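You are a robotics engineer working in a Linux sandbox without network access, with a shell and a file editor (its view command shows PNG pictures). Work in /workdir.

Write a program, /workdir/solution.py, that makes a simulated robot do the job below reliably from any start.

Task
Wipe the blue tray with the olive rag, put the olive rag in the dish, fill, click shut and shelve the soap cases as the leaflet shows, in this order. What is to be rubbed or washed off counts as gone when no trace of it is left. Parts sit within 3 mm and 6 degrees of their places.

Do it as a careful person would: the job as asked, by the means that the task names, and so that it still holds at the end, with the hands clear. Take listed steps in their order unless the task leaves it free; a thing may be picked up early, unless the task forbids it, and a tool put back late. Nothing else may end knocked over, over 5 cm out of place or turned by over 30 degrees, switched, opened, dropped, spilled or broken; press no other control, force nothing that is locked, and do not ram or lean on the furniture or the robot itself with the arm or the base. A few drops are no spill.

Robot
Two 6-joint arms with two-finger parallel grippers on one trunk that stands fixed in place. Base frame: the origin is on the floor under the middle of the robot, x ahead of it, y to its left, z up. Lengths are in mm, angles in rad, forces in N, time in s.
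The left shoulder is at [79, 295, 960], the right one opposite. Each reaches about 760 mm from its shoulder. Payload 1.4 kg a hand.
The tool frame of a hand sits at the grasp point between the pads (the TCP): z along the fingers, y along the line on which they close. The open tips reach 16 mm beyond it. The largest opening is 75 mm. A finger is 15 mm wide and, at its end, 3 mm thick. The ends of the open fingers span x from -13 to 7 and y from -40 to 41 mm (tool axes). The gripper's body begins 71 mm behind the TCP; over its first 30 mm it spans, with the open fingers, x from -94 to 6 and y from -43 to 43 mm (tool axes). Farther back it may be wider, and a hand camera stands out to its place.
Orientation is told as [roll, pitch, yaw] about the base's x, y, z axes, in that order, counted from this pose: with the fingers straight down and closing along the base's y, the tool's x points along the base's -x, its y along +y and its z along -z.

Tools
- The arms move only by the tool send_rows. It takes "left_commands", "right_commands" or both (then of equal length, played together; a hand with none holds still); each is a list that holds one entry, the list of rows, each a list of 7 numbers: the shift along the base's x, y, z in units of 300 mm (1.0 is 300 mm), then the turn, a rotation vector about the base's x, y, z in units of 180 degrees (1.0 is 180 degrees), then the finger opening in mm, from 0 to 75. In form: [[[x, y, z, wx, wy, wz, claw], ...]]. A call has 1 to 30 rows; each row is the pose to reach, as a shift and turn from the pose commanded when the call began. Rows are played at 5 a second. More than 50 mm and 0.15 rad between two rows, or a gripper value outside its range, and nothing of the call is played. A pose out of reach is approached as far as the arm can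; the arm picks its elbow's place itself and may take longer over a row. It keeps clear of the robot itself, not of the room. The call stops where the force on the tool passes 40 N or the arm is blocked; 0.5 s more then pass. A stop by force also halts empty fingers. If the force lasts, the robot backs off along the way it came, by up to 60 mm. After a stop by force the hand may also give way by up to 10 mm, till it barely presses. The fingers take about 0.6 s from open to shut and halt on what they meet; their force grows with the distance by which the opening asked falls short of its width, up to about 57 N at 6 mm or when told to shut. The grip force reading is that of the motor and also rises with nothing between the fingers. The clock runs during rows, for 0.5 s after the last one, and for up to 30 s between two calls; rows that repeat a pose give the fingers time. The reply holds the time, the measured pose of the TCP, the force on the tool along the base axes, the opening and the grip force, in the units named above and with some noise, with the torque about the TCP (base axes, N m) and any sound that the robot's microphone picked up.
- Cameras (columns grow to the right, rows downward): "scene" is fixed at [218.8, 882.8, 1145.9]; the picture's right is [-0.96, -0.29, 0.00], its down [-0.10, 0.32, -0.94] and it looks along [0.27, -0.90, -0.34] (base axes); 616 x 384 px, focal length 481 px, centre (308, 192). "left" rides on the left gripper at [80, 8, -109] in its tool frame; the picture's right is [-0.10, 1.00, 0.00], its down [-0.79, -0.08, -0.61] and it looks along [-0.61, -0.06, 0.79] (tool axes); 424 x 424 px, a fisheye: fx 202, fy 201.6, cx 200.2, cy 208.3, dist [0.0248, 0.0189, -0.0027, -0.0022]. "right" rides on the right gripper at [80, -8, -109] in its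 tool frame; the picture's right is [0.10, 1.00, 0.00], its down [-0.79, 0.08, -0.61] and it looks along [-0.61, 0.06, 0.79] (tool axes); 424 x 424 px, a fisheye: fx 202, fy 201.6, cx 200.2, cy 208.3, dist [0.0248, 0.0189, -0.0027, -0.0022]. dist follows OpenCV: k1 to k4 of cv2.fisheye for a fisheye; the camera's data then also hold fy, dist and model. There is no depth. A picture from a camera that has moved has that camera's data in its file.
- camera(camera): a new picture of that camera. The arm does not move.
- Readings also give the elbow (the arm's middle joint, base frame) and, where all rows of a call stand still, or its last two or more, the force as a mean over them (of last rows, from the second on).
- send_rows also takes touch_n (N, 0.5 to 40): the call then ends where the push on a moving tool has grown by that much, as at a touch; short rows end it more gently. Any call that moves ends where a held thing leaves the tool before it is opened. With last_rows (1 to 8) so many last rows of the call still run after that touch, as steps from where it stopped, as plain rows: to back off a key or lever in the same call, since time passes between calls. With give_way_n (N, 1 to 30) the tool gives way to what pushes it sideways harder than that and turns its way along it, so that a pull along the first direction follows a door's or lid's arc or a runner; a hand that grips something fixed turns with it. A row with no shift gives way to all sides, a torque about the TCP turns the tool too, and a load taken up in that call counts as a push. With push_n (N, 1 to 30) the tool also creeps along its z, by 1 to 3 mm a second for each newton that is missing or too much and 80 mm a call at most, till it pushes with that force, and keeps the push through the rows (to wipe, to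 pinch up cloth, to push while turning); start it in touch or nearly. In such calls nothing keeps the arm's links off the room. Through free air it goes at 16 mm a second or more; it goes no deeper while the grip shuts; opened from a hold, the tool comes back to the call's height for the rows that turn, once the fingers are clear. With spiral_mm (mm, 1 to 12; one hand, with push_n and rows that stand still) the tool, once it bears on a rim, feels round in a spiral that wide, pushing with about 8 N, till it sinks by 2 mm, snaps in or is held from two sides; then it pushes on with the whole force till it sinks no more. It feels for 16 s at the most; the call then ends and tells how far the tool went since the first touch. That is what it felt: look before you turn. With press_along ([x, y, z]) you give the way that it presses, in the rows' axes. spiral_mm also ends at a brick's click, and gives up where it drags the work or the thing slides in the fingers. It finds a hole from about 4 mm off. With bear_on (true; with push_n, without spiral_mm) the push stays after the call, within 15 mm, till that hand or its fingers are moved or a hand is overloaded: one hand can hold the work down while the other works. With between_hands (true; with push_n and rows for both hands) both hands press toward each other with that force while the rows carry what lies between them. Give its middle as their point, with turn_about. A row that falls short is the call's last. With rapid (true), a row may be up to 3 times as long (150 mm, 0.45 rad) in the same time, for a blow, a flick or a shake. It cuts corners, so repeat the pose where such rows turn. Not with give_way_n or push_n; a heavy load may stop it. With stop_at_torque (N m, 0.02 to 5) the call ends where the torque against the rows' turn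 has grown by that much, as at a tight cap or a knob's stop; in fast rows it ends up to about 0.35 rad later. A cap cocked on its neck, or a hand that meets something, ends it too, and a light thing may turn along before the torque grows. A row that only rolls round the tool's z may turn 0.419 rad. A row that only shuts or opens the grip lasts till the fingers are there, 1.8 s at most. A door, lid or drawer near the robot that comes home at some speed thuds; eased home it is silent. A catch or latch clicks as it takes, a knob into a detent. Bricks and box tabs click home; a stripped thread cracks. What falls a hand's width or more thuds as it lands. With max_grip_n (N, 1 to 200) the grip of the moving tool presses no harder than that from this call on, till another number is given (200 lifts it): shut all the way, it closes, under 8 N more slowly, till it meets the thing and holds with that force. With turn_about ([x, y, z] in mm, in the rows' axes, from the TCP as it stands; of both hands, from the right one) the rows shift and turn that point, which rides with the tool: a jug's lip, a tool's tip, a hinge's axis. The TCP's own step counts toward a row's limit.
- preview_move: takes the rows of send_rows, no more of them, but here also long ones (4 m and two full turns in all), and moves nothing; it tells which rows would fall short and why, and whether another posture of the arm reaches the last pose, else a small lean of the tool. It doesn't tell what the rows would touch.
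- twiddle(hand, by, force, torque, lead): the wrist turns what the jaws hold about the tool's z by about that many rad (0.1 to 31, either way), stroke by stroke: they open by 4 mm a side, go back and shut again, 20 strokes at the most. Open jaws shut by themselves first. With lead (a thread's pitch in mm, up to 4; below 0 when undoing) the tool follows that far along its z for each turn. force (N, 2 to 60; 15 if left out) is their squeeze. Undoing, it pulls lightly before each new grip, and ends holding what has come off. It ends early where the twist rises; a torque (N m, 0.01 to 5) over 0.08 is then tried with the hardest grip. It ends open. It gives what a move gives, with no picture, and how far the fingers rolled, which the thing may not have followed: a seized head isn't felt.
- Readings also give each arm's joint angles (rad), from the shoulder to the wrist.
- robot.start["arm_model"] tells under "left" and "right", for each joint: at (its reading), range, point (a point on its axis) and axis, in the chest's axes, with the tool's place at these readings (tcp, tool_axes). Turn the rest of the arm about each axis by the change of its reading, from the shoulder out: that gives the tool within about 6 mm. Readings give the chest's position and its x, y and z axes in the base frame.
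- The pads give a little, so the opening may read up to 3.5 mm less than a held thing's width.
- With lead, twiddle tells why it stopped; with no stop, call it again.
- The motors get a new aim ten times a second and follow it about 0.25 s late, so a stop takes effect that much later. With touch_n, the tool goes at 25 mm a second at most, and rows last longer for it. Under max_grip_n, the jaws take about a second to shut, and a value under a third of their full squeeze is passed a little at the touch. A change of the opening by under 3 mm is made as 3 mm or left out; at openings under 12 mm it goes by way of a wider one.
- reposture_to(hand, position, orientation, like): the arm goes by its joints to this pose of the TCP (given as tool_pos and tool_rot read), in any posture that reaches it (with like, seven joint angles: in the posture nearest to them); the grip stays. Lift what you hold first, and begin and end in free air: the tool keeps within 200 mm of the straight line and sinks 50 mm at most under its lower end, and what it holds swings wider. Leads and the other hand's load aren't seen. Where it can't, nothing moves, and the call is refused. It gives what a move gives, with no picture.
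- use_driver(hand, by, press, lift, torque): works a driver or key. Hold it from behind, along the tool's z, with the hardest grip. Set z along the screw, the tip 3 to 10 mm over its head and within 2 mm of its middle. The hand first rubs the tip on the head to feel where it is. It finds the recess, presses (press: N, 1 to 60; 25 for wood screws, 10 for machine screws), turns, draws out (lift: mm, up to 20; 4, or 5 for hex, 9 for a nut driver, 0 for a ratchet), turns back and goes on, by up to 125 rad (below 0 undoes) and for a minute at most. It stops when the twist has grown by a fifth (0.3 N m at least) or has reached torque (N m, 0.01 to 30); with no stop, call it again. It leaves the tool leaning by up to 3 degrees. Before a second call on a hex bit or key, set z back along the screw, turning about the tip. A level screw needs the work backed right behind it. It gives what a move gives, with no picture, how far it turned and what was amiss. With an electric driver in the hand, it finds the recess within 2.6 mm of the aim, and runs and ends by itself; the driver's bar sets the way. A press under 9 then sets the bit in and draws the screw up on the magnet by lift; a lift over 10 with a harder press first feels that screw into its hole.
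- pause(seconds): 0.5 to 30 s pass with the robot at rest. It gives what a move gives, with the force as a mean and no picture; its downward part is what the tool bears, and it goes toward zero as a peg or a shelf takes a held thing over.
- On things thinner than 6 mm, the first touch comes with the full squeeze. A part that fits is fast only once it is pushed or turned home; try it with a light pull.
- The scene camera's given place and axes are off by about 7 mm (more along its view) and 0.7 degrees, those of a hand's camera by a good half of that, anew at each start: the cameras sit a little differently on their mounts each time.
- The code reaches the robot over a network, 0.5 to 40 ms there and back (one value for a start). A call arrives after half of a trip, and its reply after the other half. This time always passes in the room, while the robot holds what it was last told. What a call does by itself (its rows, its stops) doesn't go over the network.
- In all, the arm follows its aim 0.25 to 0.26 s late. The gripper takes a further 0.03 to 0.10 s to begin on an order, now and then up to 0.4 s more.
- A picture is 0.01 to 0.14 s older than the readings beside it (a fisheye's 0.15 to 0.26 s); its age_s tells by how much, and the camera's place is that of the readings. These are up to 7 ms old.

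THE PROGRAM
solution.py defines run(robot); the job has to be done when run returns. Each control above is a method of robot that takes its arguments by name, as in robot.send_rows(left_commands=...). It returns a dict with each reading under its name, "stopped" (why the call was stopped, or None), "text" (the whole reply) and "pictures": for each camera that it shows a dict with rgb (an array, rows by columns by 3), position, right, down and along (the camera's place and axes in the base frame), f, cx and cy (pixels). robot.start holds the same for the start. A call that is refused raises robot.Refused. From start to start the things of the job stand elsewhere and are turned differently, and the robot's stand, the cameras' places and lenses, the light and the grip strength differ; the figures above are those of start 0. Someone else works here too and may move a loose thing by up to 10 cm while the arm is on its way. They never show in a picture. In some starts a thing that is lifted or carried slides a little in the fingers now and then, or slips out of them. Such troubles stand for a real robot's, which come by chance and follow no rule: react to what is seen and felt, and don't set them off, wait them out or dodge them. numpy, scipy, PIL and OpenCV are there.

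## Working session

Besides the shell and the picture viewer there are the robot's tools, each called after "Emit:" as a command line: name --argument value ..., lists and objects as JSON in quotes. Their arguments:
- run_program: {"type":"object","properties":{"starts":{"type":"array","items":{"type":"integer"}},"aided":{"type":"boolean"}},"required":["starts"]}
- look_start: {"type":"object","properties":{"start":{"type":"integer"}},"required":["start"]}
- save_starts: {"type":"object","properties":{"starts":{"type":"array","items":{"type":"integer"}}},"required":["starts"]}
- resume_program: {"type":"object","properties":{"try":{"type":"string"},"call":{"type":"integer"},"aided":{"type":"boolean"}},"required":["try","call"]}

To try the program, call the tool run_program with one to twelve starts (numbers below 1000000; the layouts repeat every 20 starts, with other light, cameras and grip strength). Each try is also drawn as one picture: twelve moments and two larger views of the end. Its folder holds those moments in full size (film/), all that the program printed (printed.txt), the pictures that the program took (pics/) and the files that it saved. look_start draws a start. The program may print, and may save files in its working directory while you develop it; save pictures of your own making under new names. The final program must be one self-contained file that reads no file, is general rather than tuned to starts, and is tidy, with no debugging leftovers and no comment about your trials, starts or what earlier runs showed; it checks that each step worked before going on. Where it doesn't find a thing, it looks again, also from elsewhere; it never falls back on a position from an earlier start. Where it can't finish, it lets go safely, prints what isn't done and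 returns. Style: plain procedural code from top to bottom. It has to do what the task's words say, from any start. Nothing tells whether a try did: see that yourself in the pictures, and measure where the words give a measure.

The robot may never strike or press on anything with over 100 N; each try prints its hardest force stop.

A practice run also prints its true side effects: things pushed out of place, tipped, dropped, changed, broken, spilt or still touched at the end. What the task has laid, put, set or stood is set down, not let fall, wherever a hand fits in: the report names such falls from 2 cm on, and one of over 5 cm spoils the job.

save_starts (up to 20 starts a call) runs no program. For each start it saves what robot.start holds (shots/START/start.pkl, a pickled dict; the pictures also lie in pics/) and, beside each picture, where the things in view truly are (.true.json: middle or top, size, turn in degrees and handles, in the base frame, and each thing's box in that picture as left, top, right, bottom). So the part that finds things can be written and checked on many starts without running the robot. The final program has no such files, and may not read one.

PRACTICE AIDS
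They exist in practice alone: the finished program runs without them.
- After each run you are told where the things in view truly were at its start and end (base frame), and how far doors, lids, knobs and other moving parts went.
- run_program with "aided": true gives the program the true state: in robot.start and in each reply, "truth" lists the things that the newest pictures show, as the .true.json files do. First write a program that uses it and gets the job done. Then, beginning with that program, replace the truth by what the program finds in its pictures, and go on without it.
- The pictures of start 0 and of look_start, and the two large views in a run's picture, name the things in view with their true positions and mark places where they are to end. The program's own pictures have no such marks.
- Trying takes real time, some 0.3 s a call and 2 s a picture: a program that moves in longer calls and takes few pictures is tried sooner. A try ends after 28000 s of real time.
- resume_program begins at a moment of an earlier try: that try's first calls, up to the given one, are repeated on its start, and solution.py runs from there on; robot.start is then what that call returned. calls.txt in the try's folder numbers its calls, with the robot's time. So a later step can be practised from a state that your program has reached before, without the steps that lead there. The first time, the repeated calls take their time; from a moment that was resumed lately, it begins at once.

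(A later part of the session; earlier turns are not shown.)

View /workdir/view/c316.png

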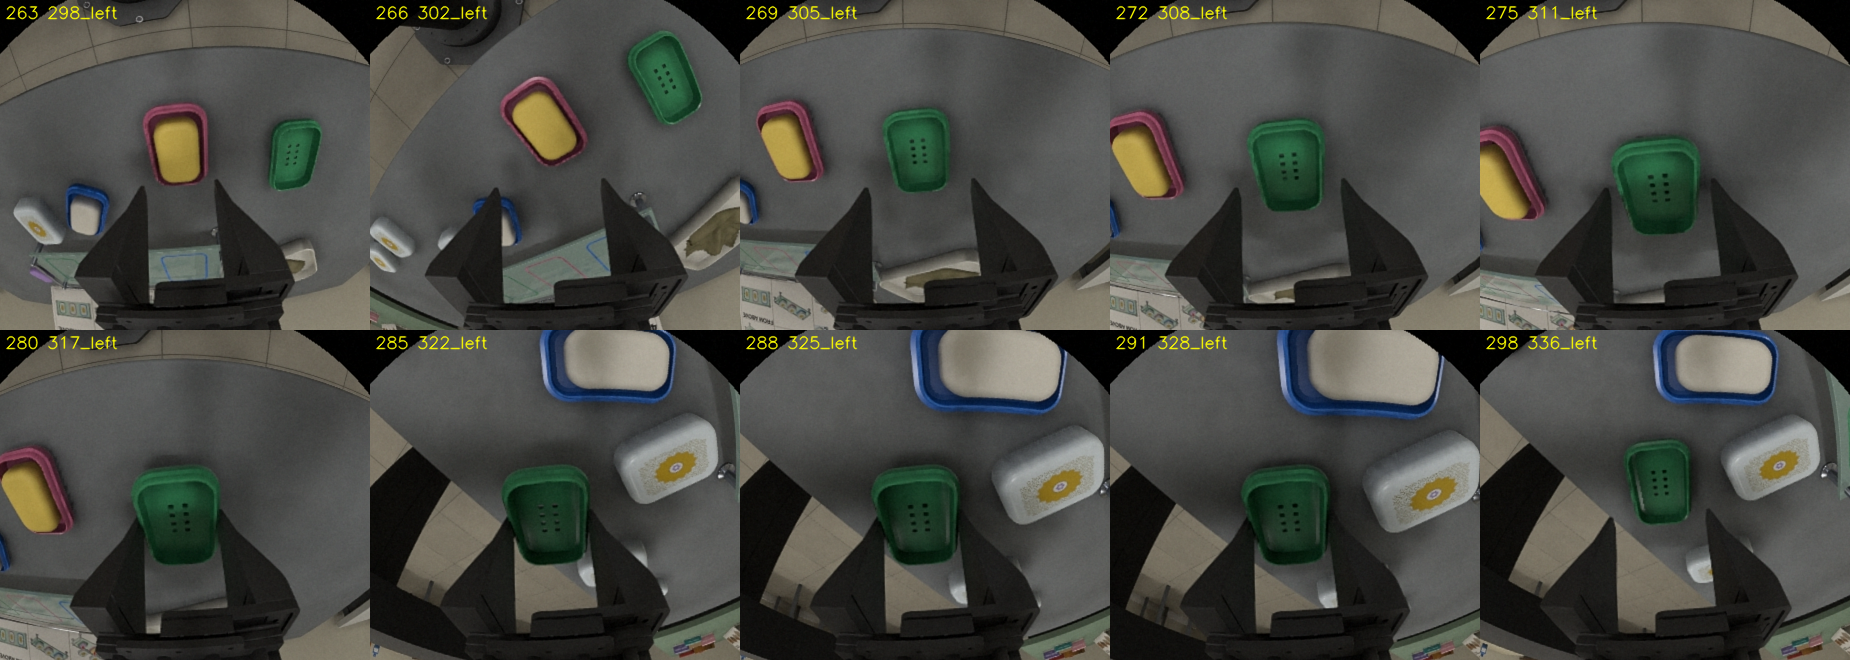

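View /workdir/runs/036_start300/film.png

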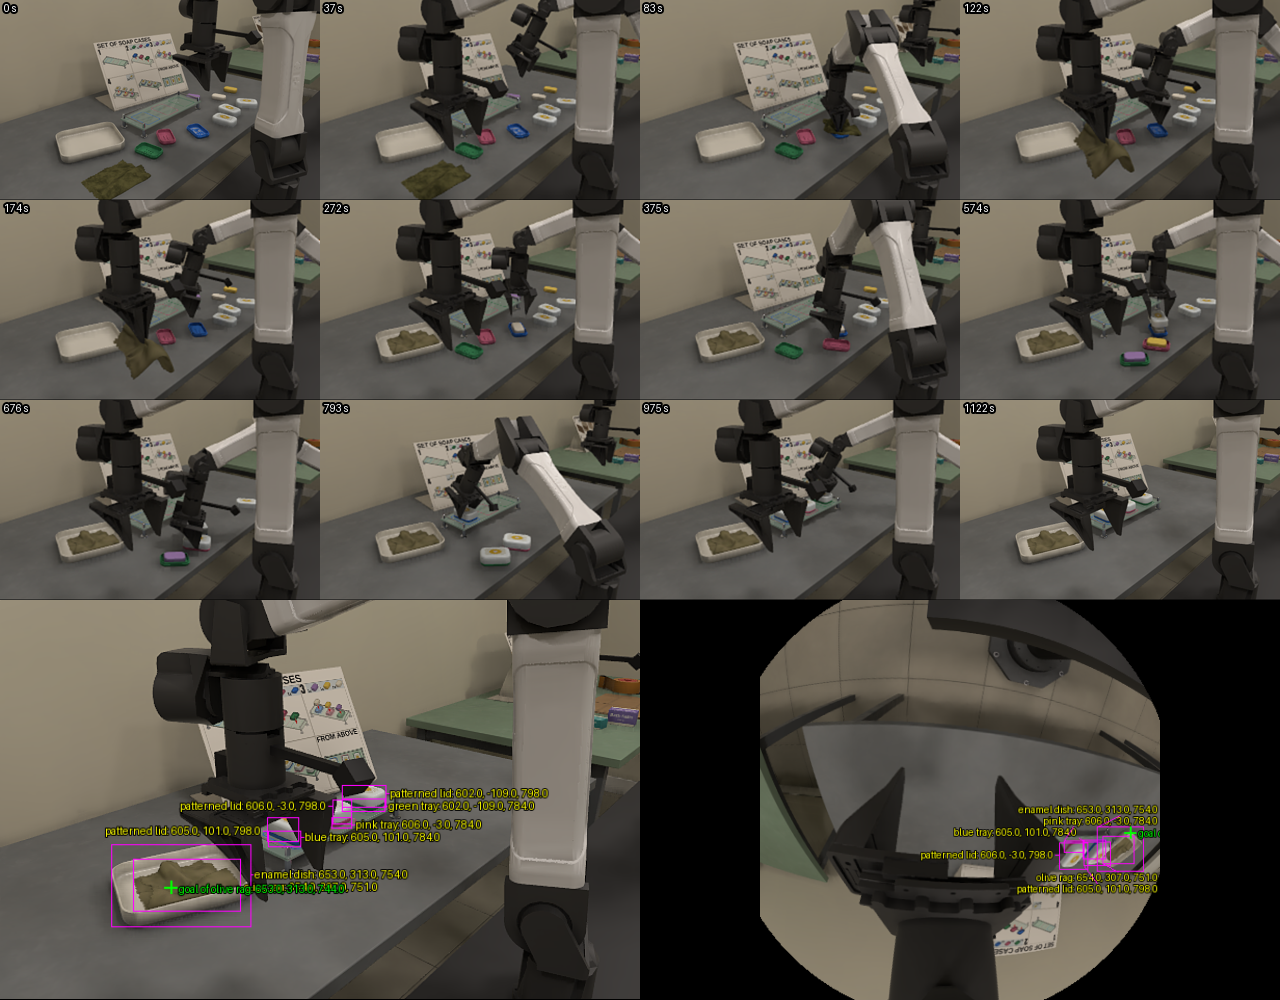

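```bash
cd /workdir; python3 - <<'E'
import cv2,glob,numpy as np
ims=[]
for r in sorted(glob.glob('/workdir/runs/03[56]_*')):
    f=sorted(glob.glob(r+'/film/*.png'))[-1]
    im=cv2.resize(cv2.imread(f),(352,220),interpolation=cv2.INTER_AREA); cv2.putText(im,r[-3:],(3,14),0,.5,(0,255,255),1,cv2.LINE_AA); ims.append(im)
cv2.imwrite('view/ends.png',np.vstack([np.hstack(ims[i:i+5]) for i in range(0,20,5)]))
E
md5sum solution.py runs/036_start319/solution.py runs/035_start301/solution.py; grep -nE "^(import|from) " solution.py; grep -nE "open\(|imwrite|imread|pickle|truth|np\.load|np\.save" solution.py; grep -niE "trial|debug|earlier run|todo|start [0-9]" solution.py; grep -n "print(" solution.py; python3 -m py_compile solution.py && echo ok
```

```text
b17e993cb4b5263fdda72b8fbf12784b  solution.py
b17e993cb4b5263fdda72b8fbf12784b  runs/036_start319/solution.py
b17e993cb4b5263fdda72b8fbf12784b  runs/035_start301/solution.py
7:from itertools import product
8:from types import SimpleNamespace
10:import cv2
11:import numpy as np
12:from scipy.spatial.transform import Rotation
1018:def footprint(thing):
1024:    return distance_to(job.things["shelf"], carry(where(thing), footprint(thing))).min()
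1031:    core = carry(thing.pose, 0.7 * footprint(thing))
1094:    ignored, outlines = contents_and_base(thing), placed_points(spots, footprint(thing))
1113:    room, core_room = (room_around(placed_points(sweeps @ raised(start, 10), share * footprint(thing)),
1195:    return carry(thing.pose, footprint(thing)) if thing else np.zeros((0, 3))
1446:    room = np.minimum(room_around(placed_points(spots, footprint(thing)), ()).min(axis=-1),
1772:        cost += 100 * (room_around(placed_points(places, footprint(tray)), obstacles).min(axis=-1) < 8)
1821:        gap = carry(where(lid), footprint(lid))[:, 2].max() - TABLE - LID_SEAT
1942:        print("The job is done.")
1944:        print(f"Stopped: {trouble}. Not done: " + "; ".join(step[0] for step in steps) + ".")
ok
```

View /workdir/view/ends.png

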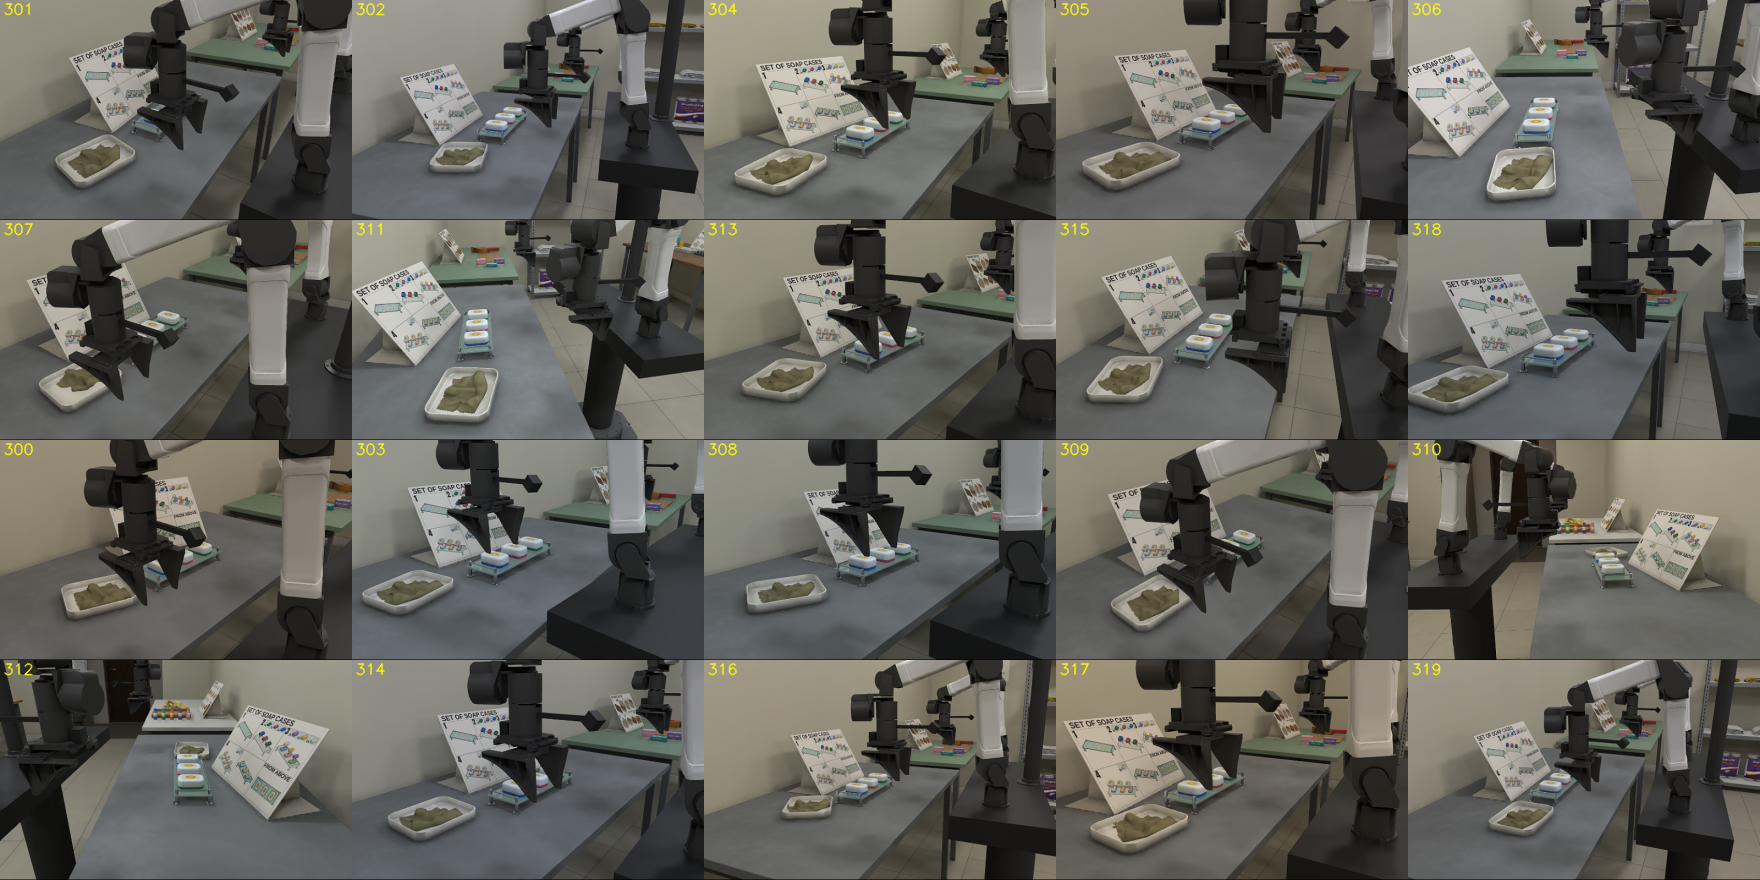

